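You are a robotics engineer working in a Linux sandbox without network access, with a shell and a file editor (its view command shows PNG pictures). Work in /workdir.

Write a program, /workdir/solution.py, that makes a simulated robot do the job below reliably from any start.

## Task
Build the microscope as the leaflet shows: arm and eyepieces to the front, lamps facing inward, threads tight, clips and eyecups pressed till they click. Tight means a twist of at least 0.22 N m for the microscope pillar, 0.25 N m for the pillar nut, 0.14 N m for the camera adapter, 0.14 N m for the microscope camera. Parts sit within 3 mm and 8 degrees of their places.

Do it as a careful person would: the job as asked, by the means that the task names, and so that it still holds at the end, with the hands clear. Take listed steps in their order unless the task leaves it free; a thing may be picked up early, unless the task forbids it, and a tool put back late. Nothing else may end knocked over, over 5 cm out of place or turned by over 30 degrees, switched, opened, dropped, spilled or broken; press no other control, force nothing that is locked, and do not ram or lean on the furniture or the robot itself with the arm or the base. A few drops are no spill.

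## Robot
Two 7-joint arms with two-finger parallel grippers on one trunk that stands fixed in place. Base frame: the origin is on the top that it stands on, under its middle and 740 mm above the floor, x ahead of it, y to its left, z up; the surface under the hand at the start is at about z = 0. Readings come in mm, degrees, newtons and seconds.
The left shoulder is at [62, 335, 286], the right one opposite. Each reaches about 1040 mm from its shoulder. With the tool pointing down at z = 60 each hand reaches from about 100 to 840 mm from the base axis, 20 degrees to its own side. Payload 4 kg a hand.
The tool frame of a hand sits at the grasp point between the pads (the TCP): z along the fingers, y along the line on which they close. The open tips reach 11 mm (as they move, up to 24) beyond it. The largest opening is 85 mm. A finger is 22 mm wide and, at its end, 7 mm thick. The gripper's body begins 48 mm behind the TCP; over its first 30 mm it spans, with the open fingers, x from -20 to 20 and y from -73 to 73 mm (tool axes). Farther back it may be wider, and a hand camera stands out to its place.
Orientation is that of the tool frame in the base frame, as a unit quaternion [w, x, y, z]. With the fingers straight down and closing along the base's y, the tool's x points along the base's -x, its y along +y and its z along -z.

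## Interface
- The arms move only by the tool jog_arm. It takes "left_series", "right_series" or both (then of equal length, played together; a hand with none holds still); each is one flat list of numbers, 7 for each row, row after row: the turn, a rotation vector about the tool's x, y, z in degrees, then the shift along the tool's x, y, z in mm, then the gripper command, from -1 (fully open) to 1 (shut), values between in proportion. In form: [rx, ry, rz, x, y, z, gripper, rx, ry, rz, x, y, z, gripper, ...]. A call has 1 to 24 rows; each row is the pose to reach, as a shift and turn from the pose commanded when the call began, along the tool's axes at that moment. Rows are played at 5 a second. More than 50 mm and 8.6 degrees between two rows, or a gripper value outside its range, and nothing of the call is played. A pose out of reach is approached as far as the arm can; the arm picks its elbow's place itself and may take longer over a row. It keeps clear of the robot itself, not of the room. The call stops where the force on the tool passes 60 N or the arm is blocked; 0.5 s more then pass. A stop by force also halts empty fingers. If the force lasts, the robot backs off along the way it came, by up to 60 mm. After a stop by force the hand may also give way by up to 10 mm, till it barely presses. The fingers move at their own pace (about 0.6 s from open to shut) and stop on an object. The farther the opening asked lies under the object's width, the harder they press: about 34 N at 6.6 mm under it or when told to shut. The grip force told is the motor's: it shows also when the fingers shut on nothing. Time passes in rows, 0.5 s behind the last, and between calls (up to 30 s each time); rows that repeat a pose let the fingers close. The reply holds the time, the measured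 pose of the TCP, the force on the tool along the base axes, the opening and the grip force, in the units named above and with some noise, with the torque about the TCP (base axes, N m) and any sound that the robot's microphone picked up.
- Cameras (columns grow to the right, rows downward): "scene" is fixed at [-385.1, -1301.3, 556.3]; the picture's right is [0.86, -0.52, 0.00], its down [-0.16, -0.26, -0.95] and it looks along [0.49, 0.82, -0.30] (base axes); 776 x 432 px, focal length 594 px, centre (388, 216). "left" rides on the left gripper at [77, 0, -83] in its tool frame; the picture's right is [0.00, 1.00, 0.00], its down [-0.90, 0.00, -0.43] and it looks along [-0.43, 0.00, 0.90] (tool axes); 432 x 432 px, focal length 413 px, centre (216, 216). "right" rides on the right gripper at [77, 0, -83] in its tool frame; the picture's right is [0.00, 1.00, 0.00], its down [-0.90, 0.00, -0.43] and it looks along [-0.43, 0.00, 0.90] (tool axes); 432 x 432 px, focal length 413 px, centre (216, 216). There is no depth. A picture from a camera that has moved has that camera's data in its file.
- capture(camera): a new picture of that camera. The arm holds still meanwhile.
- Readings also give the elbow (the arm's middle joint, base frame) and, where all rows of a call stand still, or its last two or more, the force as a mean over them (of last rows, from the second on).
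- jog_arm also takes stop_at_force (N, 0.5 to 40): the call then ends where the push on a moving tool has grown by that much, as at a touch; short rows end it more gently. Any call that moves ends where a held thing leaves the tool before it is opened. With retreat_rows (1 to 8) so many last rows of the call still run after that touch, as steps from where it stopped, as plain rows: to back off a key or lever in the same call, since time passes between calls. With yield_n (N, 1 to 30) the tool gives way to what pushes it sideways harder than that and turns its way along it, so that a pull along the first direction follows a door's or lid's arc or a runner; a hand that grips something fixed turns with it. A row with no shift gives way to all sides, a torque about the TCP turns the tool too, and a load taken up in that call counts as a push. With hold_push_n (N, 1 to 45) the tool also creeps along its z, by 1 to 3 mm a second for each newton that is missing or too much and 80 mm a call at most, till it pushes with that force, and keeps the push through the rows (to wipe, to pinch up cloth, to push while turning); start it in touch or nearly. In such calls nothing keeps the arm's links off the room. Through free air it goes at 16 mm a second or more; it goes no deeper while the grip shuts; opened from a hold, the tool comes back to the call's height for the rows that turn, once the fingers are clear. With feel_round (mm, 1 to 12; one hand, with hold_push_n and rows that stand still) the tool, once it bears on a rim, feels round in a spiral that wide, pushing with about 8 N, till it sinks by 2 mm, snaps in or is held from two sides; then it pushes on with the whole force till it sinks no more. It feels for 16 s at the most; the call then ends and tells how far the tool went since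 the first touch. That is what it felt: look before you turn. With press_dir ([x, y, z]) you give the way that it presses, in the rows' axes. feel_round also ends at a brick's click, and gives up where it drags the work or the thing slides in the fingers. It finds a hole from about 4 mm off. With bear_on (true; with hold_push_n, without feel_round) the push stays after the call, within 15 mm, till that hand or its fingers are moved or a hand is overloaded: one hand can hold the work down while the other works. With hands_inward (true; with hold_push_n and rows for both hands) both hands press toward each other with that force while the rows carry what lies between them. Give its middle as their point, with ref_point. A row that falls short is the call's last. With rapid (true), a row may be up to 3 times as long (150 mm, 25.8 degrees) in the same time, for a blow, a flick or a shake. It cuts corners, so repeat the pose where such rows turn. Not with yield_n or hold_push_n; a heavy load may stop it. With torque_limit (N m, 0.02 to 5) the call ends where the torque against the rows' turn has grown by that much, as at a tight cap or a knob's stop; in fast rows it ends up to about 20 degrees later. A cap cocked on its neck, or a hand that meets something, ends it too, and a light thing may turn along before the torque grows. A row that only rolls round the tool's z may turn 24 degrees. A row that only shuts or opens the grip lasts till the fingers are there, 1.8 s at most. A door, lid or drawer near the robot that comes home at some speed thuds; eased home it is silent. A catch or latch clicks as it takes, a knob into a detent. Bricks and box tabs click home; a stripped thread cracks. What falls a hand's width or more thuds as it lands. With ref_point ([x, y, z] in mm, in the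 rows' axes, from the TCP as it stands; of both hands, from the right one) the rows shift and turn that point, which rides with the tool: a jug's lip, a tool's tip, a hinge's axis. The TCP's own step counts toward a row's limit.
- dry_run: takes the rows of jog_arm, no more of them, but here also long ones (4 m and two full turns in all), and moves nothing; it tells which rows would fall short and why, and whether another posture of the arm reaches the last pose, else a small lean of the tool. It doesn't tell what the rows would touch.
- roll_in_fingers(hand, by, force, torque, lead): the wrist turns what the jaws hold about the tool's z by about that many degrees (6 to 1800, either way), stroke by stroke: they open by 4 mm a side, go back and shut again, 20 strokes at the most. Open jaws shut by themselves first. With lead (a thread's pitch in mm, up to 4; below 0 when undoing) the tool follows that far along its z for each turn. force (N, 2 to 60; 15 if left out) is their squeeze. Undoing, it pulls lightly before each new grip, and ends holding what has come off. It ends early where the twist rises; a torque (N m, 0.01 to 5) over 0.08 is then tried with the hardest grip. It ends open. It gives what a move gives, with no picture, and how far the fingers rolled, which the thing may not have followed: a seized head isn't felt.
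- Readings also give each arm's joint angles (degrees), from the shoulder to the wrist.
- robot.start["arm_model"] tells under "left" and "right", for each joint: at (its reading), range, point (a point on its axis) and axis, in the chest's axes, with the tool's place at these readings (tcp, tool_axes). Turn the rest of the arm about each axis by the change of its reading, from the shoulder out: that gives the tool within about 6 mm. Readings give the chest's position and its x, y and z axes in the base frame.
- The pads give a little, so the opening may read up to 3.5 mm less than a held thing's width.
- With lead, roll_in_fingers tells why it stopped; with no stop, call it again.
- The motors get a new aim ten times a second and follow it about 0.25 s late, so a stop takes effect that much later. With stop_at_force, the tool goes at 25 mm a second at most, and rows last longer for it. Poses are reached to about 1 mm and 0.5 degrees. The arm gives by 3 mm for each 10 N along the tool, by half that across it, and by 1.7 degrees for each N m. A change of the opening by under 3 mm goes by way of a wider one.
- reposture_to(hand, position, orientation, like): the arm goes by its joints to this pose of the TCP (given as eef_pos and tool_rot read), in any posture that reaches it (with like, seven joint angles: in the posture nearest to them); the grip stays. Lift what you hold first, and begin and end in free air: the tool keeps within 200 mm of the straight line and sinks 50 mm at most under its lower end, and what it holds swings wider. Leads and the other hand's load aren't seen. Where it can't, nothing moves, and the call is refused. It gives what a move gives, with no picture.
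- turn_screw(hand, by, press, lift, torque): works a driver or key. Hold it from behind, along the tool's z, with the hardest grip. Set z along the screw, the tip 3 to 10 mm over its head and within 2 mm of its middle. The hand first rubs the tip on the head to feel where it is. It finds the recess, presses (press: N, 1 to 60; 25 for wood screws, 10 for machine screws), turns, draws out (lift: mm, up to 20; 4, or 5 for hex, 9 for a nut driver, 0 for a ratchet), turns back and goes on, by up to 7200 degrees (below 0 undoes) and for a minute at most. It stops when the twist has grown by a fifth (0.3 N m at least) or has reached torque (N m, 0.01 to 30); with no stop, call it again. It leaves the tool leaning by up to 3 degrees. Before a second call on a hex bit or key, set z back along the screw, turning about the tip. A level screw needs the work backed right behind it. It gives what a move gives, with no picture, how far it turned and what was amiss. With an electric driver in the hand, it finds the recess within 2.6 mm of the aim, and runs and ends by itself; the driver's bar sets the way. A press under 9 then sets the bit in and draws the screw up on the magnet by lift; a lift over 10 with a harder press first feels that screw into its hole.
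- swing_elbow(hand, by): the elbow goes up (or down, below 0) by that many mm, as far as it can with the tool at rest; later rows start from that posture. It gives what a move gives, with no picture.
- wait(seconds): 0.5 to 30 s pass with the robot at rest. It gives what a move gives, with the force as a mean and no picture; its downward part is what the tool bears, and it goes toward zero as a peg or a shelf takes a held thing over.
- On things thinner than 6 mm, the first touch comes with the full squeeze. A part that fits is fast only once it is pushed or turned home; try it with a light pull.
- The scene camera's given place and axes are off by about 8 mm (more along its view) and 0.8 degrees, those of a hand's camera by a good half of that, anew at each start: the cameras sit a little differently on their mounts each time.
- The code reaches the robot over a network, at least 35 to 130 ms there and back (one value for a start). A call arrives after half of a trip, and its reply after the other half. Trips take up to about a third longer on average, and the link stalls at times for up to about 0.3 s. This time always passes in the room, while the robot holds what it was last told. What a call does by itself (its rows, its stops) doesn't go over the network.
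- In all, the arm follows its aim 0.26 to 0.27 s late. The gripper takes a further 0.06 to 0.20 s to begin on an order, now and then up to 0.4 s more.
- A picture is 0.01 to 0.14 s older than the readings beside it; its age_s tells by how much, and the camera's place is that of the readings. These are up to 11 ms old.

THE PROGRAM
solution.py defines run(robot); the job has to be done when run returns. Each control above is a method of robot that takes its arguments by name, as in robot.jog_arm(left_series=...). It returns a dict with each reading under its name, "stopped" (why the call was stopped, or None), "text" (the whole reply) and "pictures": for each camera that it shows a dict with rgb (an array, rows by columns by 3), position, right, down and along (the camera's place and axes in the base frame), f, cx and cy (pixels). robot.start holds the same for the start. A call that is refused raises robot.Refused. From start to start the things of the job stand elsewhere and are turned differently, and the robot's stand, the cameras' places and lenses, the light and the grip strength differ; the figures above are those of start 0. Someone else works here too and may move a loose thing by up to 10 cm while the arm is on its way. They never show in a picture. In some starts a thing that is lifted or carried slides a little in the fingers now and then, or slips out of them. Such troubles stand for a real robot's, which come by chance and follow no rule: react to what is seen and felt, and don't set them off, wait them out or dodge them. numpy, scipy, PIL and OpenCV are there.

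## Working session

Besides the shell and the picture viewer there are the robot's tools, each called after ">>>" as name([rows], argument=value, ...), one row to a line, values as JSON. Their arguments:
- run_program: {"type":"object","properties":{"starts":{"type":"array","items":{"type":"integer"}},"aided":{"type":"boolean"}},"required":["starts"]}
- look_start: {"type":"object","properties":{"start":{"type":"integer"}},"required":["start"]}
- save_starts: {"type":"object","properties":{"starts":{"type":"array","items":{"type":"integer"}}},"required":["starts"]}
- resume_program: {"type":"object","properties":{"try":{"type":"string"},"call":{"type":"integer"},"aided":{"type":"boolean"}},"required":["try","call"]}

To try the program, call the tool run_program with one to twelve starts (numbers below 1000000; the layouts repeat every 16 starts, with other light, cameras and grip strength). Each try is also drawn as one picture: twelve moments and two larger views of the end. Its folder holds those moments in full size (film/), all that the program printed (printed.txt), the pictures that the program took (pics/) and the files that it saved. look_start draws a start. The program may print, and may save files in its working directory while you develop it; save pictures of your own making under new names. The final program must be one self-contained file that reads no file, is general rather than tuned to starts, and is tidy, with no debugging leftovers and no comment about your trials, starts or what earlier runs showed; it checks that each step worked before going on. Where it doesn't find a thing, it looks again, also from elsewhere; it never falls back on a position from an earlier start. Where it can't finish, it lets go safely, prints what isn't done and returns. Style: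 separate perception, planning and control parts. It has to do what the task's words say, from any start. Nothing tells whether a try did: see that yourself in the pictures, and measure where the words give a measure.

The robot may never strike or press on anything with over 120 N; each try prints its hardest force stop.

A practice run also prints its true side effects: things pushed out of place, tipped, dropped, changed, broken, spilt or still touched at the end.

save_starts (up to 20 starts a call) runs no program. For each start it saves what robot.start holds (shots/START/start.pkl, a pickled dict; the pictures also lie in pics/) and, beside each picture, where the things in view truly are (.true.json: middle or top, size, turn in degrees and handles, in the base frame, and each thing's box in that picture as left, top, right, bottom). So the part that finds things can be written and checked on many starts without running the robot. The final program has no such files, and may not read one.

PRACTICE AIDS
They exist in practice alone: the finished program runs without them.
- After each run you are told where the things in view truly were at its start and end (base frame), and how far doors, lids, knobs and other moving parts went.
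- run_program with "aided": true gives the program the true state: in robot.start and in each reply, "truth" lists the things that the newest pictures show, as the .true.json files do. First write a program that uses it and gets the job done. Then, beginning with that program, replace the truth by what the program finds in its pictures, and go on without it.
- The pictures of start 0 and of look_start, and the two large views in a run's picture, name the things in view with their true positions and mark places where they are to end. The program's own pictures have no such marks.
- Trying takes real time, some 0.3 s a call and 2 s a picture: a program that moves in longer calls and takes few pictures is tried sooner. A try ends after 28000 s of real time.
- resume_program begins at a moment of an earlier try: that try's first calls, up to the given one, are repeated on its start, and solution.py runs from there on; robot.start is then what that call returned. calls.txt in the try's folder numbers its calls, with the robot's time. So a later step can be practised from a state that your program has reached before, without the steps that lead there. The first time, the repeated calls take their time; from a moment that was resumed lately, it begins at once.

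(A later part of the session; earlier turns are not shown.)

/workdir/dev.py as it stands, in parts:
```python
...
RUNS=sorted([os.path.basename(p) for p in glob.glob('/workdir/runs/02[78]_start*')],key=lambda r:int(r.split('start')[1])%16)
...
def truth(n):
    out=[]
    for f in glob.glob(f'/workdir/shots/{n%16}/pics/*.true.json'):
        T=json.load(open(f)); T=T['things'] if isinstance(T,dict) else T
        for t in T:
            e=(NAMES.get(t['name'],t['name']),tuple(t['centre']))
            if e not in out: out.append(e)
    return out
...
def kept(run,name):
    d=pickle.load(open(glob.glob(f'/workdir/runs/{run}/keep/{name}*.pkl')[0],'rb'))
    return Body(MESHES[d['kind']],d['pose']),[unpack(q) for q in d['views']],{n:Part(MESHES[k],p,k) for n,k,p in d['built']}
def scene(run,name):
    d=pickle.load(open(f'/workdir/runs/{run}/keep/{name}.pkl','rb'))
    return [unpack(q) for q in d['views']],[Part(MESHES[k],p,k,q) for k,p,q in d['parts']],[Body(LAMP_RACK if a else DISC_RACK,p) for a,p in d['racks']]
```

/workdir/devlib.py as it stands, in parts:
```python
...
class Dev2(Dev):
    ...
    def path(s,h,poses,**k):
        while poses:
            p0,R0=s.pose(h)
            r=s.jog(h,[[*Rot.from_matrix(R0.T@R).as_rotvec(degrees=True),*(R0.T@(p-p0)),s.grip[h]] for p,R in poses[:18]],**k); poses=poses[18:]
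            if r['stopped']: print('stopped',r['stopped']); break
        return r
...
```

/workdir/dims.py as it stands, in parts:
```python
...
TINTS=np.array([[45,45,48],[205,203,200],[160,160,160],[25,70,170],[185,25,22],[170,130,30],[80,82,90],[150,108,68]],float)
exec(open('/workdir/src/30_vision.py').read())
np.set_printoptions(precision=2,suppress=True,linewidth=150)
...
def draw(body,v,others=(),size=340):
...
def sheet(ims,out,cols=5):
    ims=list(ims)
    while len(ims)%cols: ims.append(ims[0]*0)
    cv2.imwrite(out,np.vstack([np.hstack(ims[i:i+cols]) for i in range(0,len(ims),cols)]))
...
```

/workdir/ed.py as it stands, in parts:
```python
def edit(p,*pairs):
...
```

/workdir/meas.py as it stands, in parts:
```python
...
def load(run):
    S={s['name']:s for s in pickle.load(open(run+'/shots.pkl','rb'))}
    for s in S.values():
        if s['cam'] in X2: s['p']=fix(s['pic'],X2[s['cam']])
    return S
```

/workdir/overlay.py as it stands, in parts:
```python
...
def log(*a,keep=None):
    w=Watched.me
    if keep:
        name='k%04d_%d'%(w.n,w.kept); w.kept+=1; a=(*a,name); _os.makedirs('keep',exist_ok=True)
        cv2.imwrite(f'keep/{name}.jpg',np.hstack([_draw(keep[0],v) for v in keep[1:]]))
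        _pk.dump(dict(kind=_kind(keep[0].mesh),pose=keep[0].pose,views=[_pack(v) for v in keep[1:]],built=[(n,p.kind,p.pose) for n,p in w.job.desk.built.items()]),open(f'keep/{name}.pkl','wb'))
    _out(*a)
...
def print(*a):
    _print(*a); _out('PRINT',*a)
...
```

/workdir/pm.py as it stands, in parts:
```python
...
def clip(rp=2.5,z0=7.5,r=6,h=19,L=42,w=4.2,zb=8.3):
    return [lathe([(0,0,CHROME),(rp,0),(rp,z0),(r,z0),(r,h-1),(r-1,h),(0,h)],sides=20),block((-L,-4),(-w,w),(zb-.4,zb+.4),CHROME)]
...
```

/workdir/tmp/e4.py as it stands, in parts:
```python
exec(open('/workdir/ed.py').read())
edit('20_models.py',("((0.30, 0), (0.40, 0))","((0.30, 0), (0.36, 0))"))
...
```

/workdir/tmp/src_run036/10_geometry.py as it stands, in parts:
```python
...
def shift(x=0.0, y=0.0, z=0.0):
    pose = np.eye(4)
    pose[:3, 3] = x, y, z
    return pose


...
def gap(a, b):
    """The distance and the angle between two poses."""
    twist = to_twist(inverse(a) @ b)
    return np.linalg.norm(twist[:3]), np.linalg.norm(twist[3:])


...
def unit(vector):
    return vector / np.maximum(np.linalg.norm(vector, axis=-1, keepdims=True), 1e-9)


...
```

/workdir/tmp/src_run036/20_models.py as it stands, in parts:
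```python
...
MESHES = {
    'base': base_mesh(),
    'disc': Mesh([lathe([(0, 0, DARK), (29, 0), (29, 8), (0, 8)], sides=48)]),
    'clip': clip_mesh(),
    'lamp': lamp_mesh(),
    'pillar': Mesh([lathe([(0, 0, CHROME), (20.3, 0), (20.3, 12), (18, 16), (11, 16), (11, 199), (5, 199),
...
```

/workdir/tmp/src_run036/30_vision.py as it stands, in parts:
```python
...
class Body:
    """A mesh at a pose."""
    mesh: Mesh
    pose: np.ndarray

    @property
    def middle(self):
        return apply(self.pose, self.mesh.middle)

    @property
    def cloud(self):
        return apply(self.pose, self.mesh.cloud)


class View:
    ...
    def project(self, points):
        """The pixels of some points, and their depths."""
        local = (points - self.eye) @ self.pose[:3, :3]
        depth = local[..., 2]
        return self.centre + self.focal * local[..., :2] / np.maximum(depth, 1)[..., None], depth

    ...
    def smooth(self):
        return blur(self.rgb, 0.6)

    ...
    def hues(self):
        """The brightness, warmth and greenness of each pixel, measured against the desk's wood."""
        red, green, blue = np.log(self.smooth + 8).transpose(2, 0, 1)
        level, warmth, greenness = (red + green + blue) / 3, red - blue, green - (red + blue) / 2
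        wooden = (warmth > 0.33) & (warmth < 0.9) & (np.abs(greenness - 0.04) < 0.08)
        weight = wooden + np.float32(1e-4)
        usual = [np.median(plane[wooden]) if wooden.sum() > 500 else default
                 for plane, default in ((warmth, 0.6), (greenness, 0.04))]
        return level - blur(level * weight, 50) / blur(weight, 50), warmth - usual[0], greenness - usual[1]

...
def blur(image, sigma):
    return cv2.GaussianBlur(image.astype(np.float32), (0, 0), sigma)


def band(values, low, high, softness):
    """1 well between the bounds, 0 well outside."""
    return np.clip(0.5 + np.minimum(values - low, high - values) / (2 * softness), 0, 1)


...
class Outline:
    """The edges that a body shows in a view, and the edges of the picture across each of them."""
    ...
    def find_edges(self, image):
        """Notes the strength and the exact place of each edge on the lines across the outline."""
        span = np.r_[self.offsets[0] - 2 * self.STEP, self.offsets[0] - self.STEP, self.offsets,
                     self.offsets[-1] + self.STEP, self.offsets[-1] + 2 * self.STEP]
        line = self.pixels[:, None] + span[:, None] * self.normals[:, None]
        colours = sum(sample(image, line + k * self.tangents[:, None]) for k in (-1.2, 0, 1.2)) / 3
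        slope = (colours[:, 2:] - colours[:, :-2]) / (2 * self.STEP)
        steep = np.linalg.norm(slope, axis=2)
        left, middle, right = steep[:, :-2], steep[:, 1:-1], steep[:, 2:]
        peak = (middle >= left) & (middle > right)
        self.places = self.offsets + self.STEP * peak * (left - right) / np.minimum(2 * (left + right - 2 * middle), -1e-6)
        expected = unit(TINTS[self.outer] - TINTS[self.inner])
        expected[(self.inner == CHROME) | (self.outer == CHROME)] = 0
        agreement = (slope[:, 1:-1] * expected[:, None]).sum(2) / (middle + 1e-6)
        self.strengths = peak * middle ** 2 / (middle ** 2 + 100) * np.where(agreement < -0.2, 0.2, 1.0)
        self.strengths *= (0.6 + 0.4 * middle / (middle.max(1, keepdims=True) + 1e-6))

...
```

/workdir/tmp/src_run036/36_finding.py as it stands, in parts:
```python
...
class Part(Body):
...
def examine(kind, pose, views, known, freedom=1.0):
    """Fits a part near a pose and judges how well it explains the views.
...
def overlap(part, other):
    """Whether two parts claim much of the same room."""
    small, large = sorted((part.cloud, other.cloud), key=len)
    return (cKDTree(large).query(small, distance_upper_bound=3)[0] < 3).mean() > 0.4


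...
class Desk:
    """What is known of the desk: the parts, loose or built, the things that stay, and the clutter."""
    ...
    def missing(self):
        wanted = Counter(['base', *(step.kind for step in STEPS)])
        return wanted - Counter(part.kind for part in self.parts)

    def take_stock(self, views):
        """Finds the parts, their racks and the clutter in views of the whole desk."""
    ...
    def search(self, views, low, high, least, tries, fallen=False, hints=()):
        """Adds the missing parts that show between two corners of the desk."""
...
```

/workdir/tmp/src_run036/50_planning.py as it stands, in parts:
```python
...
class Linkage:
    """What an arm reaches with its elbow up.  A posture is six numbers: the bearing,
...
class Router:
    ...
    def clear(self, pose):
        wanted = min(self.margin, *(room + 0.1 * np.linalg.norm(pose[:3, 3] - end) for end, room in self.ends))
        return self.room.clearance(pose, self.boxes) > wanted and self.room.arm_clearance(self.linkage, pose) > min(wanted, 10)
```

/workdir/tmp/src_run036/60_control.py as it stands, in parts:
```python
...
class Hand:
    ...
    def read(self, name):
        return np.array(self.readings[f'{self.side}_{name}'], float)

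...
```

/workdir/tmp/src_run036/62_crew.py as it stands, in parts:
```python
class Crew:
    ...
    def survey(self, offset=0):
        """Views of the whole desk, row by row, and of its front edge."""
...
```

View /workdir/tmp/a.png

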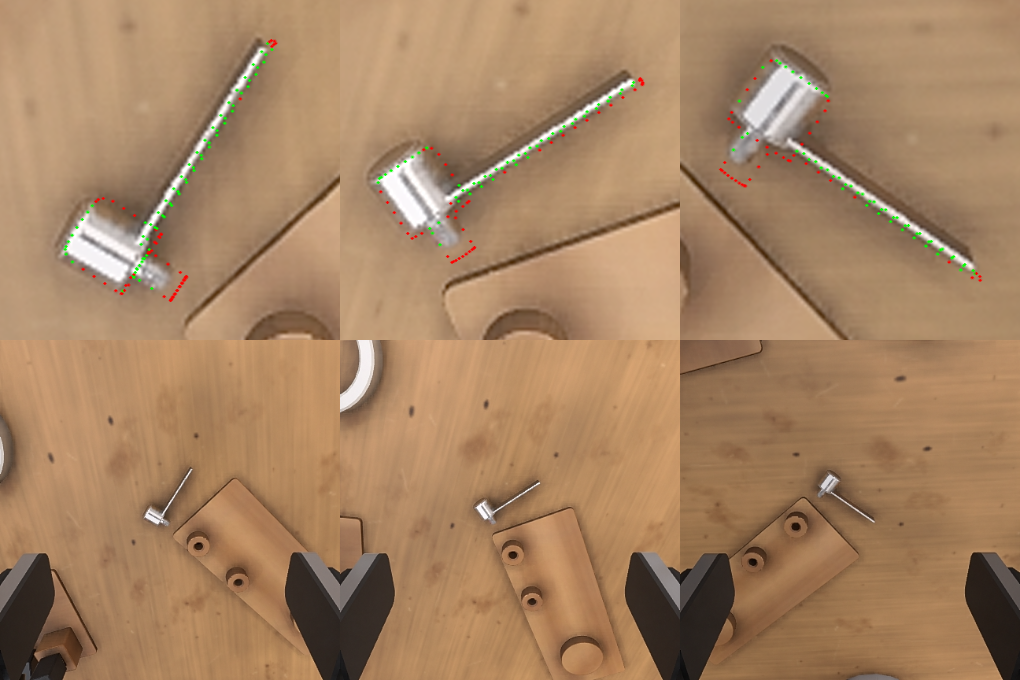

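```bash
cd /workdir && sed -n 60,215p src/10_geometry.py; grep -h 'parts; missing' runs/03[3-6]*/log.txt | grep -v '|' | head -0; for r in runs/03[2-6]*; do grep -H 'parts; missing' $r/log.txt | grep -v ' | .* | ' | grep 'clip\|lamp' | cut -c1-200 | head -4; done
```

```text
def heading(vector):
    return np.degrees(np.arctan2(vector[1], vector[0]))


def level_pose(pose, z=0.0):
    """The pose set upright at a height, with its heading kept."""
    return shift(*pose[:2, 3], z) @ turn('z', heading(pose[:3, 0]))


def angle_between(a, b):
    return np.degrees(np.arccos(np.clip(unit(a) @ unit(b), -1, 1)))


def wrap(degrees):
    return (degrees + 180) % 360 - 180


def lathe(profile, pose=np.eye(4), sides=36):
    """A round solid.  The profile lists (radius, z) points, from below over the
    outside to the top; a third entry gives the material from that point on."""
    angles = np.linspace(0, 2 * np.pi, sides, endpoint=False)
    rings = [np.c_[r * np.cos(angles), r * np.sin(angles), np.full(sides, z)] for r, z, *_ in profile]
    return apply(pose, rings), materials_along(profile)


def slab(length, width, corner, profile, pose=np.eye(4)):
    """A solid with the outline of a rounded rectangle.  The profile lists
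    (inset, z) points as for lathe; an inset of None stands for the middle."""
    steps = 5 if corner > 2 else 1
    angles = np.radians([90 * (side + k / steps) for side in range(4) for k in range(steps + 1)])
    signs = np.repeat([[1, 1], [-1, 1], [-1, -1], [1, -1]], steps + 1, axis=0)
    rings = []
    for inset, z, *_ in profile:
        ring = np.zeros((len(angles), 2))
        if inset is not None:
            radius = max(corner - inset, 0.2)
            ring = signs * ([length / 2 - inset - radius, width / 2 - inset - radius])
            ring = ring + radius * np.c_[np.cos(angles), np.sin(angles)]
        rings.append(np.c_[ring, np.full(len(ring), z)])
    return apply(pose, rings), materials_along(profile)


def block(xs, ys, zs, material, corner=0.2, bevel=0.0):
    """A box between the given bounds."""
    profile = [(None, zs[0], material), (0, zs[0]), (0, zs[1]), (None, zs[1])]
    if bevel:
        profile[1:3] = [(bevel, zs[0]), (0, zs[0] + bevel), (0, zs[1] - bevel), (bevel, zs[1])]
    return slab(xs[1] - xs[0], ys[1] - ys[0], corner, profile, shift(np.mean(xs), np.mean(ys)))


def rod(start, end, radius, material):
    """A cylinder between two points."""
    start, end = np.array(start, float), np.array(end, float)
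    length = np.linalg.norm(end - start)
    rotation = Rotation.align_vectors([end - start], [UP])[0].as_matrix()
    profile = [(0, 0, material), (radius, 0), (radius, length), (0, length)]
    return lathe(profile, make_pose(rotation, start), 16)


def materials_along(profile):
    materials = []
    for point in profile[:-1]:
        materials.append(point[2] if len(point) > 2 else materials[-1])
    return materials


class Mesh:
    """The flat faces of some solids, with points along their edges."""

    def __init__(self, solids):
        quads, materials, ends, sides = [], [], [], []
        count = 0
        for rings, ring_materials in solids:
            bands, n = len(rings) - 1, rings.shape[1]
            following = np.roll(rings, -1, axis=1)
            quads.append(np.stack([rings[:-1], following[:-1], following[1:], rings[1:]], 2).reshape(-1, 4, 3))
            materials.append(np.repeat(ring_materials, n))
            face = count + np.arange(bands * n).reshape(bands, n)
            closed = np.allclose(rings[0], rings[-1])
            below, above = (np.roll(face, 1, 0), face) if closed else (face[:-1], face[1:])
            rim = slice(0, -1) if closed else slice(1, -1)
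            ends += [np.stack([rings[rim], following[rim]], 2).reshape(-1, 2, 3),
                     np.stack([rings[:-1], rings[1:]], 2).reshape(-1, 2, 3)]
            sides += [np.c_[below.ravel(), above.ravel()], np.c_[np.roll(face, 1, 1).ravel(), face.ravel()]]
            count += bands * n
        self.quads, self.materials = np.vstack(quads), np.concatenate(materials)
        cross = np.cross(self.quads[:, 2] - self.quads[:, 0], self.quads[:, 3] - self.quads[:, 1])
        self.normals, self.areas = unit(cross), np.linalg.norm(cross, axis=1) / 2
        self.centres = self.quads.mean(1)
        self.edge_ends, self.edge_faces = np.vstack(ends), np.vstack(sides)
        corners = self.quads.reshape(-1, 3)
        self.low, self.high = corners.min(0), corners.max(0)
        self.middle = (self.low + self.high) / 2
        self.radius = np.linalg.norm(corners - self.middle, axis=1).max()

    @cached_property
    def edge_samples(self):
        """Points on the edges that can show: point, direction, length, both faces, whether it is a crease."""
        first, second = self.edge_faces.T
        bend = (self.normals[first] * self.normals[second]).sum(1)
        painted = self.materials[first] != self.materials[second]
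        along = self.edge_ends[:, 1] - self.edge_ends[:, 0]
        length = np.linalg.norm(along, axis=1)
        counts = np.where(((bend < 0.9999) | painted) & (length > 0.5), np.ceil(length / 2.5), 0).astype(int)
        edge = np.repeat(np.arange(len(counts)), counts)
        share = (np.arange(len(edge)) - (np.cumsum(counts) - counts)[edge] + 0.5) / counts[edge]
        points = self.edge_ends[edge, 0] + along[edge] * share[:, None]
        crease = (bend < 0.5) | painted
        return points, unit(along[edge]), length[edge] / counts[edge], self.edge_faces[edge], crease[edge]

    def scatter(self, count, weights=1.0):
        """Points spread evenly over the faces, and the face of each."""
        total = np.cumsum(self.areas * weights)
        index = np.arange(count)
        face = np.searchsorted(total, (index + 0.5) / count * total[-1])
        u, v = (index * 0.7548777 % 1)[:, None], (index * 0.5698403 % 1)[:, None]
        a, b, c, d = self.quads[face].transpose(1, 0, 2)
        near, far = np.linalg.norm(b - a, axis=1)[:, None], np.linalg.norm(c - d, axis=1)[:, None]
        v = v * (near + far) / (near + np.sqrt(near ** 2 + v * (far ** 2 - near ** 2)) + 1e-9)
        return (a + (b - a) * u) * (1 - v) + (d + (c - d) * u) * v, face

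    @cached_property
    def cloud(self):
        """Points some 4 mm apart that stand for the solid in collision tests."""
        points = np.vstack([self.scatter(int(self.areas.sum() / 8))[0], self.edge_samples[0]])
        return points[np.unique(np.floor(points / 4).astype(int), axis=0, return_index=True)[1]]

    @cached_property
    def skin(self):
        """A tree of points on the faces, and the normal at each."""
        points, faces = self.scatter(int(self.areas.sum() / 6))
        return cKDTree(points), self.normals[faces]

    def depths(self, points):
        """How deep some points are under the nearest faces."""
        tree, normals = self.skin
        distances, index = tree.query(points, 3)
        depths = ((tree.data[index] - points[:, None]) * normals[index]).sum(2)
        return np.where(depths > 0.7 * distances, depths, 0).min(1)

    @cached_property
    def mass_centre(self):
        triangles = np.vstack([self.quads[:, :3], self.quads[:, [0, 2, 3]]]) - self.middle
        volumes = np.linalg.det(triangles)
        return self.middle + volumes @ triangles.sum(1) / 4 / volumes.sum()

    def toppled(self, down):
        """The pose in which it comes to rest on the plane z = 0, if set down with that direction downward."""
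        planes = ConvexHull(self.quads.reshape(-1, 3) - self.mass_centre).equations
        for _ in range(8):
            plane = planes[np.argmax(planes[:, :3] @ down / -planes[:, 3])]
            down = plane[:3]
        rotation = Rotation.align_vectors([-UP], [down])[0].as_matrix()
        return make_pose(rotation, -plane[3] * UP - rotation @ self.mass_centre)
runs/032_start55/log.txt: 260    412 parts; missing [] racks 2 cpu 179 clip 173,-211,8 L95 q0.54
runs/032_start55/log.txt: 272    459 parts; missing [] racks 2 cpu 212 clip 173,-212,6 L90 q0.58
runs/032_start55/log.txt: 322    548 parts; missing [] racks 2 cpu 225 clip 291,-32,6 L90 q0.52
runs/032_start58/log.txt: 361    527 parts; missing [] racks 2 cpu 170 lamp 377,-167,11 L89 q0.51
runs/032_start58/log.txt: 412    612 parts; missing [] racks 2 cpu 185 lamp 48,175,8 L89 q0.47
runs/032_start60/log.txt: 298    501 parts; missing ['clip'] racks 2 cpu 244 
runs/032_start60/log.txt: 404    754 parts; missing [] racks 1 cpu 417 clip 347,4,21 L13 q0.51
runs/032_start60/log.txt: 607   1062 parts; missing ['lamp'] racks 1 cpu 482 
runs/035_start64/log.txt: 349    486 parts; missing [] racks 2 cpu 152 lamp 381,208,9 L89 q0.49
runs/035_start64/log.txt: 404    575 parts; missing [] racks 2 cpu 168 lamp 343,-544,9 L90 q0.59
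runs/035_start69/log.txt: 245    382 parts; missing [] racks 2 cpu 206 clip 159,-132,3 L15 q0.76
runs/035_start71/log.txt: 259    388 parts; missing [] racks 2 cpu 160 clip 172,-211,6 L90 q0.67
runs/035_start71/log.txt: 295    450 parts; missing [] racks 2 cpu 183 clip 105,-266,6 L88 q0.68
runs/035_start72/log.txt: 249    391 parts; missing [] racks 2 cpu 170 clip 210,-264,8 L89 q0.70
runs/035_start72/log.txt: 302    490 parts; missing [] racks 2 cpu 185 clip 553,-153,0 L10 q0.81
runs/035_start73/log.txt: 395    551 parts; missing [] racks 2 cpu 204 lamp 375,104,11 L89 q0.48
runs/036_start74/log.txt: 416    521 parts; missing [] racks 2 cpu 162 lamp 376,-168,12 L91 q0.36
runs/036_start74/log.txt: 472    606 parts; missing [] racks 2 cpu 178 lamp 48,115,9 L90 q0.48
runs/036_start76/log.txt: 291    424 parts; missing [] racks 2 cpu 217 clip 228,68,6 L88 q0.58
runs/036_start76/log.txt: 343    512 parts; missing [] racks 2 cpu 232 clip 80,210,6 L89 q0.60
runs/036_start76/log.txt: 540    786 parts; missing [] racks 2 cpu 264 lamp 453,282,18 L99 q0.39
runs/036_start76/log.txt: 574    855 parts; missing [] racks 2 cpu 296 lamp 453,282,19 L101 q0.41
runs/036_start77/log.txt: 292    389 parts; missing [] racks 2 cpu 216 clip 270,-298,10 L103 q0.67
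runs/036_start77/log.txt: 305    426 parts; missing [] racks 2 cpu 240 clip 270,-299,10 L103 q0.63
runs/036_start77/log.txt: 318    462 parts; missing [] racks 2 cpu 273 clip 270,-299,10 L103 q0.62
runs/036_start77/log.txt: 332    506 parts; missing [] racks 2 cpu 310 clip 270,-298,10 L103 q0.69
runs/036_start78/log.txt: 292    379 parts; missing [] racks 2 cpu 184 clip 131,-49,7 L92 q0.67
runs/036_start80/log.txt: 403    506 parts; missing [] racks 2 cpu 157 lamp 380,207,10 L89 q0.48
runs/036_start80/log.txt: 462    603 parts; missing [] racks 2 cpu 180 lamp 344,-542,9 L90 q0.62
```

```bash
cd /workdir && grep 'parts; missing' runs/036_start79/log.txt runs/036_start83/log.txt | cut -c1-330 | awk 'NR<=12 || NR%4==0' | head -40; cat > tmp/d2.py <<'E'
exec(open('/workdir/dev.py').read())
ims=[]
for run,s,xy in (('036_start79','s1412',(328,-276)),('036_start83','s1565',(434,-801)),('036_start83','s1706',(321,-786))):
    V,P,R=scene(run,s); p=Part(MESHES['eyecup'],shift(*xy),'eyecup'); v=V[1]
    p=examine('eyecup',p.pose,V,[]); c=v.project(p.middle)[0].astype(int); sl=np.s_[c[1]-60:c[1]+60,c[0]-60:c[0]+60]
    sm=v.smooth[sl]; L=np.log(sm+16)
    big=lambda a:cv2.resize(np.clip(a,0,255).astype(np.uint8),(340,340),interpolation=cv2.INTER_CUBIC)
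    g=lambda a:big(np.dstack([a]*3))
    ims+=[draw(p,v),big(sm[...,::-1]),g(sm.mean(2)*1.5),g(100+200*(L[...,0]-L[...,2]))]
sheet(ims,cols=4)
E
OMP_NUM_THREADS=1 python3 tmp/d2.py
```

```text
runs/036_start79/log.txt: 119    148 parts; missing [] racks 2 cpu 121 head 352,-187,0 L0 q0.77 | clip 282,127,6 L0 q0.85 | clip 280,169,6 L0 q0.84 | zoom 94,-163,0 L0 q0.68 | disc 257,236,12 L0 q0.69 | camera 253,-392,0 L0 q0.67 | adapter 370,-348,0 L0 q0.66 | nut 125,212,0 L0 q0.68 | arm 447,148,0 L0 q0.59 | eyepiece 204,-305,
runs/036_start79/log.txt:1148   1774 parts; missing [] racks 2 cpu 254 camera 239,-229,0 L0 q0.58
runs/036_start79/log.txt:1412   2206 parts; missing ['eyecup'] racks 2 cpu 301 
runs/036_start79/log.txt:1428   2242 parts; missing ['eyecup'] racks 2 cpu 318 
runs/036_start79/log.txt:1540   2403 parts; missing ['eyecup'] racks 2 cpu 377 
runs/036_start79/log.txt:1651   2567 parts; missing [] racks 2 cpu 423 eyecup 327,-277,0 L0 q0.47
runs/036_start79/log.txt:1669   2622 parts; missing ['eyecup'] racks 2 cpu 434 
runs/036_start79/log.txt:1684   2652 parts; missing ['eyecup'] racks 2 cpu 446 
runs/036_start79/log.txt:1801   2817 parts; missing ['eyecup'] racks 2 cpu 518 
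runs/036_start79/log.txt:1918   2993 parts; missing [] racks 2 cpu 592 eyecup 328,-276,0 L0 q0.44
runs/036_start79/log.txt:1935   3047 parts; missing ['eyecup'] racks 2 cpu 601 
runs/036_start79/log.txt:1951   3078 parts; missing ['eyecup'] racks 2 cpu 620 
runs/036_start79/log.txt:2213   3502 parts; missing ['eyecup'] racks 2 cpu 772 
runs/036_start79/log.txt:2474   3925 parts; missing ['eyecup'] racks 2 cpu 931 
runs/036_start83/log.txt:1067   1570 parts; missing ['relay'] racks 2 cpu 262 eyepiece 194,-735,0 L0 q0.59 | adapter 394,-688,0 L0 q0.55 | eyepiece 188,-593,0 L0 q0.55 | camera 308,-669,0 L0 q0.51 | eyecup 434,-801,0 L0 q0.45 | eyecup 321,-786,0 L0 q0.44
runs/036_start83/log.txt:1691   2485 parts; missing ['eyecup'] racks 2 cpu 424 eyecup 321,-786,0 L0 q0.44
runs/036_start83/log.txt:1847   2754 parts; missing ['eyecup'] racks 2 cpu 530 
runs/036_start83/log.txt:1996   2984 parts; missing ['eyecup'] racks 2 cpu 624 eyecup 434,-801,0 L0 q0.43
runs/036_start83/log.txt:2244   3340 parts; missing ['eyecup'] racks 2 cpu 785 eyecup 321,-786,0 L0 q0.43
runs/036_start83/log.txt:2404   3610 parts; missing ['eyecup'] racks 2 cpu 878 
runs/036_start83/log.txt:2557   3848 parts; missing ['eyecup'] racks 2 cpu 975 eyecup 434,-801,0 L0 q0.43
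```

View /workdir/tmp/a.png

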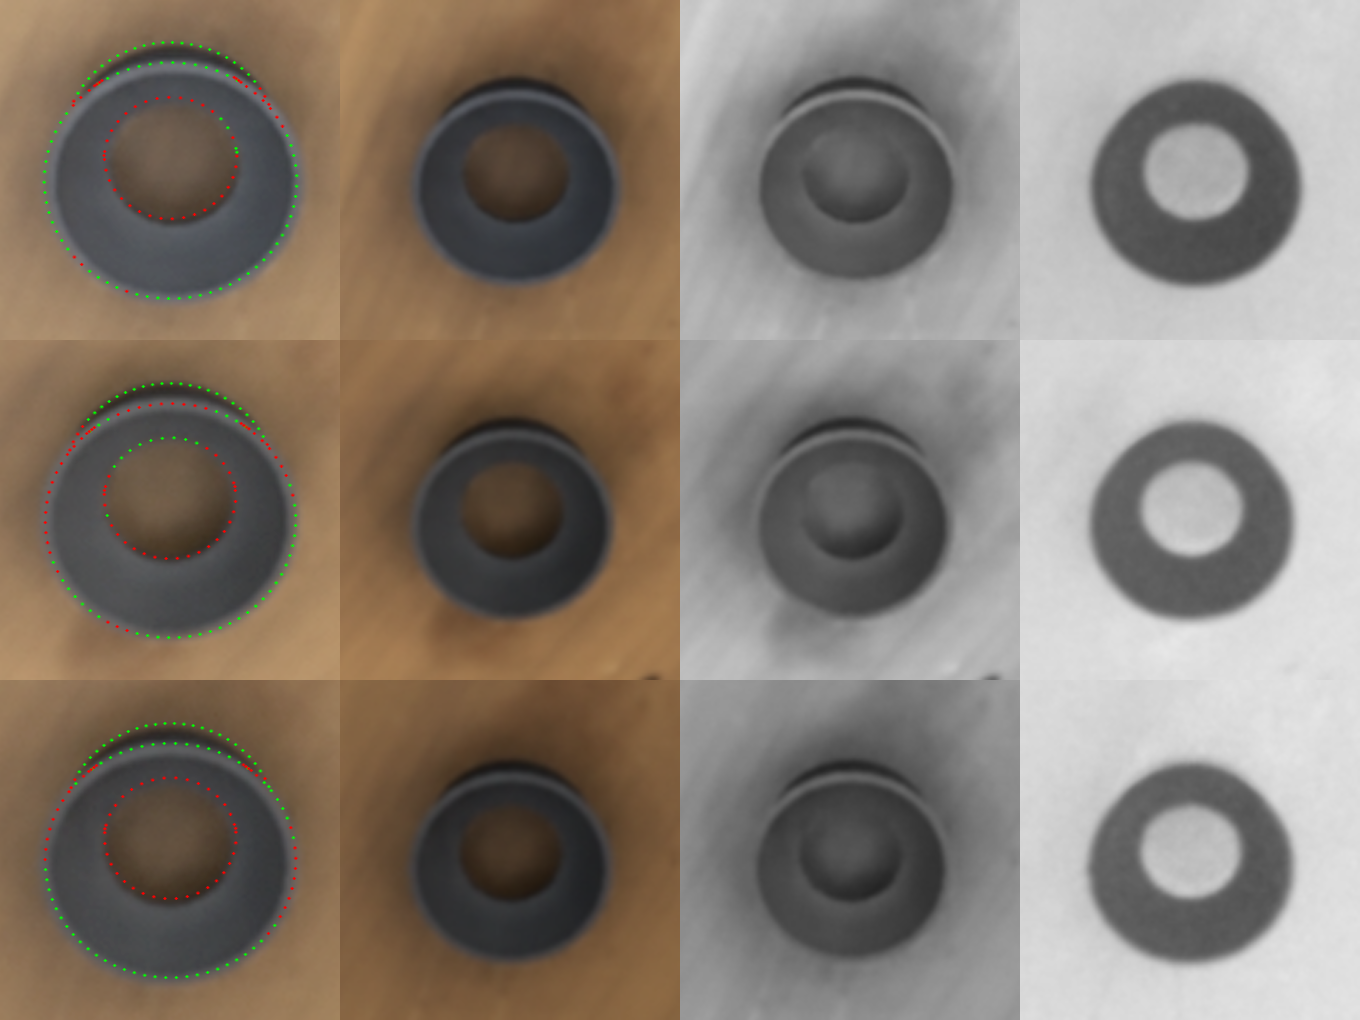

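```bash
cd /workdir && cat > tmp/b1.py <<'E'
exec(open('/workdir/dev.py').read())
var=sys.argv[1]
def edge_image(v):
    sm=v.smooth
    if var=='base': ex=0*sm[...,0]
    elif var.startswith('log'): L=np.log(sm+20); ex=float(var[3:])*(L[...,0]-L[...,2])
    return np.dstack([sm,ex])
cache={}
_fe=Outline.find_edges
src=open('/workdir/src/30_vision.py').read()
def fe(self,image):
    v=self.view
    if id(v) not in cache: cache[id(v)]=(v,edge_image(v))
    _fe(self,cache[id(v)][1])
Outline.find_edges=fe
K=0 if var=='base' else float(var[3:])
TINTS=np.c_[TINTS,K*np.log((TINTS[:,0]+20)/(TINTS[:,2]+20))]
_ex=examine; rec=[]
def examine(*a,**k):
    p=_ex(*a,**k); rec.append(Part(p.mesh,p.pose,p.kind,p.quality)); return p
s=pickle.load(open(f'/workdir/runs/{RUNS[0]}/survey.pkl','rb'))['start']
for run in sys.argv[2:]:
    n=int(run.split('start')[1]); name=sorted(os.path.basename(f) for f in glob.glob(f'/workdir/runs/{run}/keep/s*.pkl'))[0][:-4]
    V,P,R=scene(run,name); T=truth(n); rec.clear(); cache.clear(); t=time.time()
    D=Desk([Linkage(s,k).shoulder for k in('left','right')]); D.take_stock(V)
    good=lambda q:any(k==q.kind and np.linalg.norm(q.middle[:2]-c[:2])<(25 if k in('clip','lamp','arm','head','base') else 9) for k,c in T)
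    bad=sorted((q for q in rec if not good(q)),key=lambda q:-q.quality); seen=[]
    for q in bad:
        if not any(o.kind==q.kind and gap(o.pose,q.pose)[0]<15 for o in seen): seen.append(q)
    print(var,n,'%.0fs'%(time.time()-t),list(D.missing()),'TRUE',' '.join('%s%s %.2f'%(q.kind[:5],'' if good(q) else '!!',q.quality) for q in sorted(D.parts,key=lambda q:q.quality)[:9]),'med %.2f'%np.median([q.quality for q in D.parts]),
      'FALSE',' '.join('%s %.2f%s'%(q.kind[:5],q.quality,'o' if any(overlap(q,p) for p in D.parts) else '') for q in seen[:6]),flush=True)
E
L="036_start79 036_start83 036_start74 036_start76 036_start77"
(OMP_NUM_THREADS=1 python3 tmp/b1.py base $L > tmp/b1_base.txt 2>&1 &) ; OMP_NUM_THREADS=1 timeout 560 python3 tmp/b1.py log150 $L; cat tmp/b1_base.txt
```

```text
log150 79 47s [] TRUE relay 0.52 colla 0.55 pilla 0.58 lamp 0.58 lamp 0.60 sleev 0.61 arm 0.62 eyepi 0.65 eyecu!! 0.66 med 0.67 FALSE eyecu 0.74o camer 0.69o nut 0.67o eyecu 0.66o pilla 0.33o pilla 0.23o
log150 83 118s [] TRUE relay 0.41 colla 0.48 lamp 0.53 camer!! 0.54 adapt 0.55 eyepi 0.56 eyepi 0.57 lamp!! 0.58 nut 0.58 med 0.61 FALSE eyecu 0.68o eyecu 0.66o lamp 0.58o camer 0.54o relay 0.44 relay 0.36
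log150 74 128s [] TRUE lamp 0.48 colla 0.48 pilla 0.53 relay 0.56 lamp 0.60 arm 0.62 zoom 0.63 adapt!! 0.65 eyepi 0.66 med 0.67 FALSE eyecu 0.75o eyecu 0.74o camer 0.66o adapt 0.65o lamp 0.30o pilla 0.25o
log150 76 177s [] TRUE lamp!! 0.49 relay 0.51 colla!! 0.51 pilla 0.55 lamp!! 0.59 arm 0.64 camer 0.65 zoom 0.65 clip!! 0.66 med 0.66 FALSE clip 0.66o lamp 0.61o colla 0.51o lamp 0.49o clip 0.40 clip 0.37
base 79 89s [] TRUE eyecu!! 0.43 sleev 0.52 relay 0.54 pilla 0.54 colla 0.57 eyecu!! 0.57 lamp 0.57 lamp 0.57 arm 0.59 med 0.63 FALSE nut 0.68o camer 0.67o eyecu 0.57o eyecu 0.51o eyecu 0.40o eyecu 0.38
base 83 155s [] TRUE eyecu!! 0.44 eyecu!! 0.45 relay!! 0.49 camer!! 0.51 colla 0.52 lamp 0.54 adapt 0.55 eyepi 0.55 lamp!! 0.57 med 0.58 FALSE lamp 0.57o camer 0.51o relay 0.49o eyecu 0.47o eyecu 0.46o relay 0.39o
base 74 128s [] TRUE lamp 0.45 pilla 0.51 colla 0.51 eyecu!! 0.55 lamp 0.57 camer!! 0.59 eyecu!! 0.60 arm 0.60 eyepi 0.62 med 0.62 FALSE adapt 0.64o eyecu 0.60o camer 0.59o eyecu 0.55o lamp 0.27o pilla 0.25o
```

```bash
cd /workdir; cat tmp/b1_base.txt; pgrep -af b1.py; diff -rq src tmp/src_run036; nproc; uptime
```

```text
base 79 89s [] TRUE eyecu!! 0.43 sleev 0.52 relay 0.54 pilla 0.54 colla 0.57 eyecu!! 0.57 lamp 0.57 lamp 0.57 arm 0.59 med 0.63 FALSE nut 0.68o camer 0.67o eyecu 0.57o eyecu 0.51o eyecu 0.40o eyecu 0.38
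base 83 155s [] TRUE eyecu!! 0.44 eyecu!! 0.45 relay!! 0.49 camer!! 0.51 colla 0.52 lamp 0.54 adapt 0.55 eyepi 0.55 lamp!! 0.57 med 0.58 FALSE lamp 0.57o camer 0.51o relay 0.49o eyecu 0.47o eyecu 0.46o relay 0.39o
base 74 128s [] TRUE lamp 0.45 pilla 0.51 colla 0.51 eyecu!! 0.55 lamp 0.57 camer!! 0.59 eyecu!! 0.60 arm 0.60 eyepi 0.62 med 0.62 FALSE adapt 0.64o eyecu 0.60o camer 0.59o eyecu 0.55o lamp 0.27o pilla 0.25o
base 76 189s [] TRUE eyecu 0.50 lamp!! 0.51 relay 0.52 pilla 0.53 eyecu 0.54 colla!! 0.55 lamp!! 0.58 camer 0.61 arm 0.61 med 0.64 FALSE clip 0.65o lamp 0.60o colla 0.55o lamp 0.52o clip 0.40 clip 0.39
base 77 129s [] TRUE eyecu!! 0.49 lamp 0.54 colla 0.54 eyecu!! 0.56 pilla 0.56 sleev 0.61 camer!! 0.63 zoom 0.64 arm 0.64 med 0.64 FALSE adapt 0.67o camer 0.63o eyecu 0.56o eyecu 0.49o clip 0.41 clip 0.40
2
 07:58:01 up  7:06,  0 users,  load average: 0.00, 0.39, 0.85
```

```bash
cd /workdir && cat > tmp/b2.py <<'E'
exec(open('/workdir/dev.py').read())
T0=TINTS.copy()
def extra(sm,var,beta):
    if var=='base': return 0*sm[...,0]
    K=float(var[3:])
    if var.startswith('log'): L=np.log(sm+20); return K*(L[...,0]-L[...,2])
    if var.startswith('lin'): return K*(beta*sm[...,0]-sm[...,2])
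    if var.startswith('rmb'): return K*(sm[...,0]-sm[...,2])
    if var.startswith('nrm'):
        m=sm.mean(2) if sm.ndim==2 and 0 else sm.mean(-1)
        return K*(beta*sm[...,0]-sm[...,2])/((blur(m,3) if m.ndim==2 else 100)+20)
cache={}
_fe=Outline.find_edges
def fe(self,image):
    v=self.view
    if id(v) not in cache:
        sm=v.smooth; r=sm[::4,::4,2]/(sm[::4,::4,0]+1); w=(r>.3)&(r<.75); beta=np.median(r[w]) if w.sum()>50 else .5
        cache[id(v)]=(v,np.dstack([sm,extra(sm,var,beta)]).astype(np.float32))
    _fe(self,cache[id(v)][1])
Outline.find_edges=fe
res={}; VARS=sys.argv[1].split(',')
for n in (74,76,77,79,81,83):
    run='036_start%d'%n; name=sorted(os.path.basename(f) for f in glob.glob(f'/workdir/runs/{run}/keep/s*.pkl'))[0][:-4]
    V,P,R=scene(run,name)
    for var in VARS:
        cache.clear(); TINTS=np.c_[T0,extra(T0,var,.45)]
        for p in P:
            q=examine(p.kind,p.pose,V,[o for o in P+R if o is not p])
            res.setdefault(p.kind,{}).setdefault(var,[]).append((q.quality,gap(q.pose,p.pose)[0]))
for k,d in res.items(): print('%9s'%k,' | '.join('%s min %.2f mean %.2f d %.2f'%(v,np.min(a,0)[0],*np.mean(a,0)) for v,a in d.items()))
E
(OMP_NUM_THREADS=1 python3 tmp/b2.py base,log150,log100 > tmp/b2a.txt 2>&1 &) ; OMP_NUM_THREADS=1 timeout 560 python3 tmp/b2.py lin3,rmb2,nrm300; sleep 5; cat tmp/b2a.txt
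```

```text
     base lin3 min 0.73 mean 0.79 d 0.03 | rmb2 min 0.70 mean 0.77 d 0.02 | nrm300 min 0.73 mean 0.79 d 0.03
     clip lin3 min 0.68 mean 0.84 d 0.09 | rmb2 min 0.68 mean 0.83 d 0.09 | nrm300 min 0.68 mean 0.83 d 0.09
   sleeve lin3 min 0.64 mean 0.74 d 0.10 | rmb2 min 0.70 mean 0.78 d 0.06 | nrm300 min 0.61 mean 0.71 d 0.10
     head lin3 min 0.72 mean 0.77 d 0.02 | rmb2 min 0.71 mean 0.76 d 0.02 | nrm300 min 0.72 mean 0.78 d 0.07
      nut lin3 min 0.63 mean 0.71 d 0.07 | rmb2 min 0.62 mean 0.72 d 0.05 | nrm300 min 0.63 mean 0.70 d 0.07
      arm lin3 min 0.61 mean 0.64 d 0.02 | rmb2 min 0.63 mean 0.65 d 0.02 | nrm300 min 0.62 mean 0.65 d 0.04
 eyepiece lin3 min 0.56 mean 0.70 d 0.11 | rmb2 min 0.60 mean 0.69 d 0.04 | nrm300 min 0.54 mean 0.70 d 0.11
     disc lin3 min 0.63 mean 0.71 d 0.21 | rmb2 min 0.75 mean 0.79 d 0.10 | nrm300 min 0.64 mean 0.70 d 0.23
     zoom lin3 min 0.69 mean 0.71 d 0.02 | rmb2 min 0.64 mean 0.68 d 0.01 | nrm300 min 0.64 mean 0.67 d 0.01
  adapter lin3 min 0.58 mean 0.67 d 0.03 | rmb2 min 0.57 mean 0.66 d 0.02 | nrm300 min 0.57 mean 0.67 d 0.03
   camera lin3 min 0.60 mean 0.70 d 0.06 | rmb2 min 0.56 mean 0.64 d 0.04 | nrm300 min 0.59 mean 0.69 d 0.05
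    relay lin3 min 0.39 mean 0.53 d 0.37 | rmb2 min 0.44 mean 0.55 d 0.19 | nrm300 min 0.39 mean 0.53 d 0.34
   eyecup lin3 min 0.66 mean 0.73 d 0.56 | rmb2 min 0.72 mean 0.78 d 0.24 | nrm300 min 0.69 mean 0.75 d 0.44
     lamp lin3 min 0.48 mean 0.63 d 0.43 | rmb2 min 0.51 mean 0.65 d 0.30 | nrm300 min 0.47 mean 0.62 d 0.43
   pillar lin3 min 0.55 mean 0.58 d 0.09 | rmb2 min 0.53 mean 0.57 d 0.06 | nrm300 min 0.55 mean 0.58 d 0.08
   collar lin3 min 0.48 mean 0.52 d 0.03 | rmb2 min 0.49 mean 0.53 d 0.04 | nrm300 min 0.49 mean 0.52 d 0.06
     base base min 0.69 mean 0.76 d 0.02 | log150 min 0.70 mean 0.77 d 0.03 | log100 min 0.70 mean 0.77 d 0.02
     clip base min 0.65 mean 0.81 d 0.10 | log150 min 0.66 mean 0.82 d 0.10 | log100 min 0.66 mean 0.82 d 0.09
   sleeve base min 0.52 mean 0.65 d 0.01 | log150 min 0.60 mean 0.70 d 0.04 | log100 min 0.57 mean 0.68 d 0.03
     head base min 0.68 mean 0.74 d 0.00 | log150 min 0.69 mean 0.75 d 0.02 | log100 min 0.68 mean 0.74 d 0.01
      nut base min 0.62 mean 0.71 d 0.04 | log150 min 0.58 mean 0.70 d 0.05 | log100 min 0.60 mean 0.71 d 0.05
      arm base min 0.59 mean 0.62 d 0.01 | log150 min 0.62 mean 0.64 d 0.02 | log100 min 0.60 mean 0.63 d 0.01
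 eyepiece base min 0.55 mean 0.65 d 0.02 | log150 min 0.56 mean 0.67 d 0.05 | log100 min 0.56 mean 0.66 d 0.03
     disc base min 0.67 mean 0.72 d 0.01 | log150 min 0.68 mean 0.72 d 0.10 | log100 min 0.69 mean 0.73 d 0.05
     zoom base min 0.62 mean 0.65 d 0.00 | log150 min 0.63 mean 0.66 d 0.01 | log100 min 0.63 mean 0.66 d 0.00
  adapter base min 0.55 mean 0.65 d 0.01 | log150 min 0.56 mean 0.65 d 0.03 | log100 min 0.55 mean 0.65 d 0.02
   camera base min 0.51 mean 0.61 d 0.01 | log150 min 0.54 mean 0.66 d 0.09 | log100 min 0.53 mean 0.64 d 0.06
    relay base min 0.48 mean 0.57 d 0.12 | log150 min 0.42 mean 0.53 d 0.29 | log100 min 0.45 mean 0.56 d 0.20
   eyecup base min 0.44 mean 0.54 d 0.06 | log150 min 0.66 mean 0.73 d 0.17 | log100 min 0.59 mean 0.66 d 0.11
     lamp base min 0.45 mean 0.61 d 0.31 | log150 min 0.48 mean 0.62 d 0.35 | log100 min 0.46 mean 0.61 d 0.32
   pillar base min 0.51 mean 0.54 d 0.05 | log150 min 0.53 mean 0.56 d 0.06 | log100 min 0.52 mean 0.55 d 0.06
   collar base min 0.51 mean 0.54 d 0.01 | log150 min 0.48 mean 0.52 d 0.11 | log100 min 0.49 mean 0.53 d 0.05
```

```bash
cd /workdir && python3 - <<'E'
exec(open('/workdir/ed.py').read())
edit('30_vision.py',
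("""    @property
    @lru_cache(maxsize=6)
    def smooth(self):
        return blur(self.rgb, 0.6)
""","""    @property
    @lru_cache(maxsize=6)
    def smooth(self):
        return with_warmth(blur(self.rgb, 0.6))
"""),
("np.log(self.smooth + 8)","np.log(self.smooth[..., :3] + 8)"),
("""def band(values""",'''def with_warmth(colours):
    """Colours with a fourth channel that sets grey things off from the wood."""
    return np.concatenate([colours, 2 * (colours[..., :1] - colours[..., 2:])], axis=-1)


def band(values'''),
("unit(TINTS[self.outer] - TINTS[self.inner])","unit(with_warmth(TINTS[self.outer] - TINTS[self.inner]))"))
E
grep -n 'smooth' src/*.py
cat > tmp/b3.py <<'E'
exec(open('/workdir/dev.py').read())
import re
res={}; worst={}
for f in sorted(glob.glob('runs/03[56]_start*/log.txt')):
    run=f.split('/')[1]
    for l in open(f):
        m=re.search(r' seen (\w+) \[.*\] ([\d.]+) (k\d+_\d+)',l)
        if m and m[1] in sys.argv[1].split(','):
            b,V,B=kept(run,m[3]); q=examine(m[1],b.pose,V,[o for o in B.values() if gap(o.pose,b.pose)[0]>5],0.4)
            res.setdefault(m[1],[]).append((float(m[2]),q.quality,run[-2:],m[3],q,V[0]))
ims=[]
for k,a in res.items():
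    a.sort(key=lambda e:e[1]); print(k,len(a),'mean %.2f -> %.2f'%(np.mean([e[0] for e in a]),np.mean([e[1] for e in a])),' '.join('%.2f>%.2f(%s%s)'%(e[0],e[1],e[2],'L' if e[4].lean>8 else '') for e in a[:6]))
    ims+=[draw(e[4],e[5],size=260) for e in a[:2]]
sheet(ims,sys.argv[2],cols=4)
E
(OMP_NUM_THREADS=1 python3 tmp/b3.py disc,clip,lamp,pillar,sleeve,arm,collar,nut tmp/a.png > tmp/b2a.txt 2>&1 &) ; OMP_NUM_THREADS=1 python3 tmp/b3.py zoom,head,relay,adapter,camera,eyepiece,eyecup tmp/b.png; sleep 12; cat tmp/b2a.txt
```

```text
src/30_vision.py:85:    def smooth(self):
src/30_vision.py:116:        red, green, blue = np.log(self.smooth[..., :3] + 8).transpose(2, 0, 1)
src/30_vision.py:196:            self.find_edges(view.smooth)
src/30_vision.py:316:        self.outline.find_edges(view.smooth)
zoom 20 mean 0.58 -> 0.56 0.73>0.03(73) 0.49>0.50(74) 0.52>0.50(75) 0.59>0.53(65) 0.51>0.54(66) 0.52>0.55(66)
head 18 mean 0.69 -> 0.70 0.59>0.62(66) 0.62>0.63(75) 0.62>0.64(70) 0.64>0.65(76) 0.62>0.65(82) 0.65>0.66(83)
relay 17 mean 0.56 -> 0.55 0.42>0.41(80) 0.44>0.44(64) 0.51>0.48(83) 0.54>0.49(75) 0.52>0.52(79) 0.52>0.52(71)
adapter 21 mean 0.70 -> 0.72 0.52>0.54(64) 0.53>0.54(80) 0.62>0.63(83) 0.57>0.64(71) 0.62>0.68(66) 0.68>0.71(70)
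camera 21 mean 0.55 -> 0.51 0.39>0.43(83) 0.52>0.44(76) 0.53>0.45(74) 0.51>0.45(82) 0.54>0.46(79) 0.51>0.46(75)
eyepiece 36 mean 0.69 -> 0.70 0.67>0.55(65) 0.74>0.60(81) 0.58>0.61(74) 0.62>0.62(83) 0.60>0.63(65) 0.60>0.64(71)
eyecup 30 mean 0.49 -> 0.63 0.38>0.54(67) 0.60>0.54(80) 0.37>0.55(75) 0.34>0.57(80) 0.42>0.59(68) 0.45>0.60(67)
disc 21 mean 0.65 -> 0.69 0.41>0.44(83) 0.53>0.52(75) 0.51>0.54(71) 0.51>0.55(67) 0.53>0.59(65) 0.58>0.60(77)
clip 42 mean 0.80 -> 0.81 0.55>0.55(76L) 0.60>0.63(71L) 0.68>0.69(69L) 0.71>0.71(71L) 0.67>0.71(76L) 0.61>0.73(83)
lamp 45 mean 0.57 -> 0.54 0.41>0.34(76L) 0.40>0.34(76L) 0.39>0.35(76L) 0.40>0.36(76L) 0.33>0.37(76L) 0.48>0.40(70)
pillar 19 mean 0.57 -> 0.58 0.34>0.36(83) 0.35>0.36(67) 0.48>0.50(82) 0.49>0.50(68) 0.54>0.50(74) 0.60>0.54(70)
sleeve 26 mean 0.62 -> 0.66 0.43>0.37(76) 0.43>0.44(65) 0.50>0.51(81) 0.51>0.52(72) 0.54>0.55(82) 0.53>0.56(66)
arm 18 mean 0.57 -> 0.62 0.49>0.56(82) 0.48>0.56(66) 0.51>0.57(79) 0.51>0.58(65) 0.52>0.59(76) 0.54>0.60(70)
collar 17 mean 0.47 -> 0.52 0.38>0.45(83) 0.41>0.46(74) 0.41>0.46(71) 0.44>0.47(72) 0.42>0.48(68) 0.44>0.49(79)
nut 23 mean 0.56 -> 0.58 0.42>0.45(83) 0.48>0.51(72L) 0.49>0.52(74) 0.49>0.52(80) 0.51>0.52(72) 0.52>0.53(67)
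```

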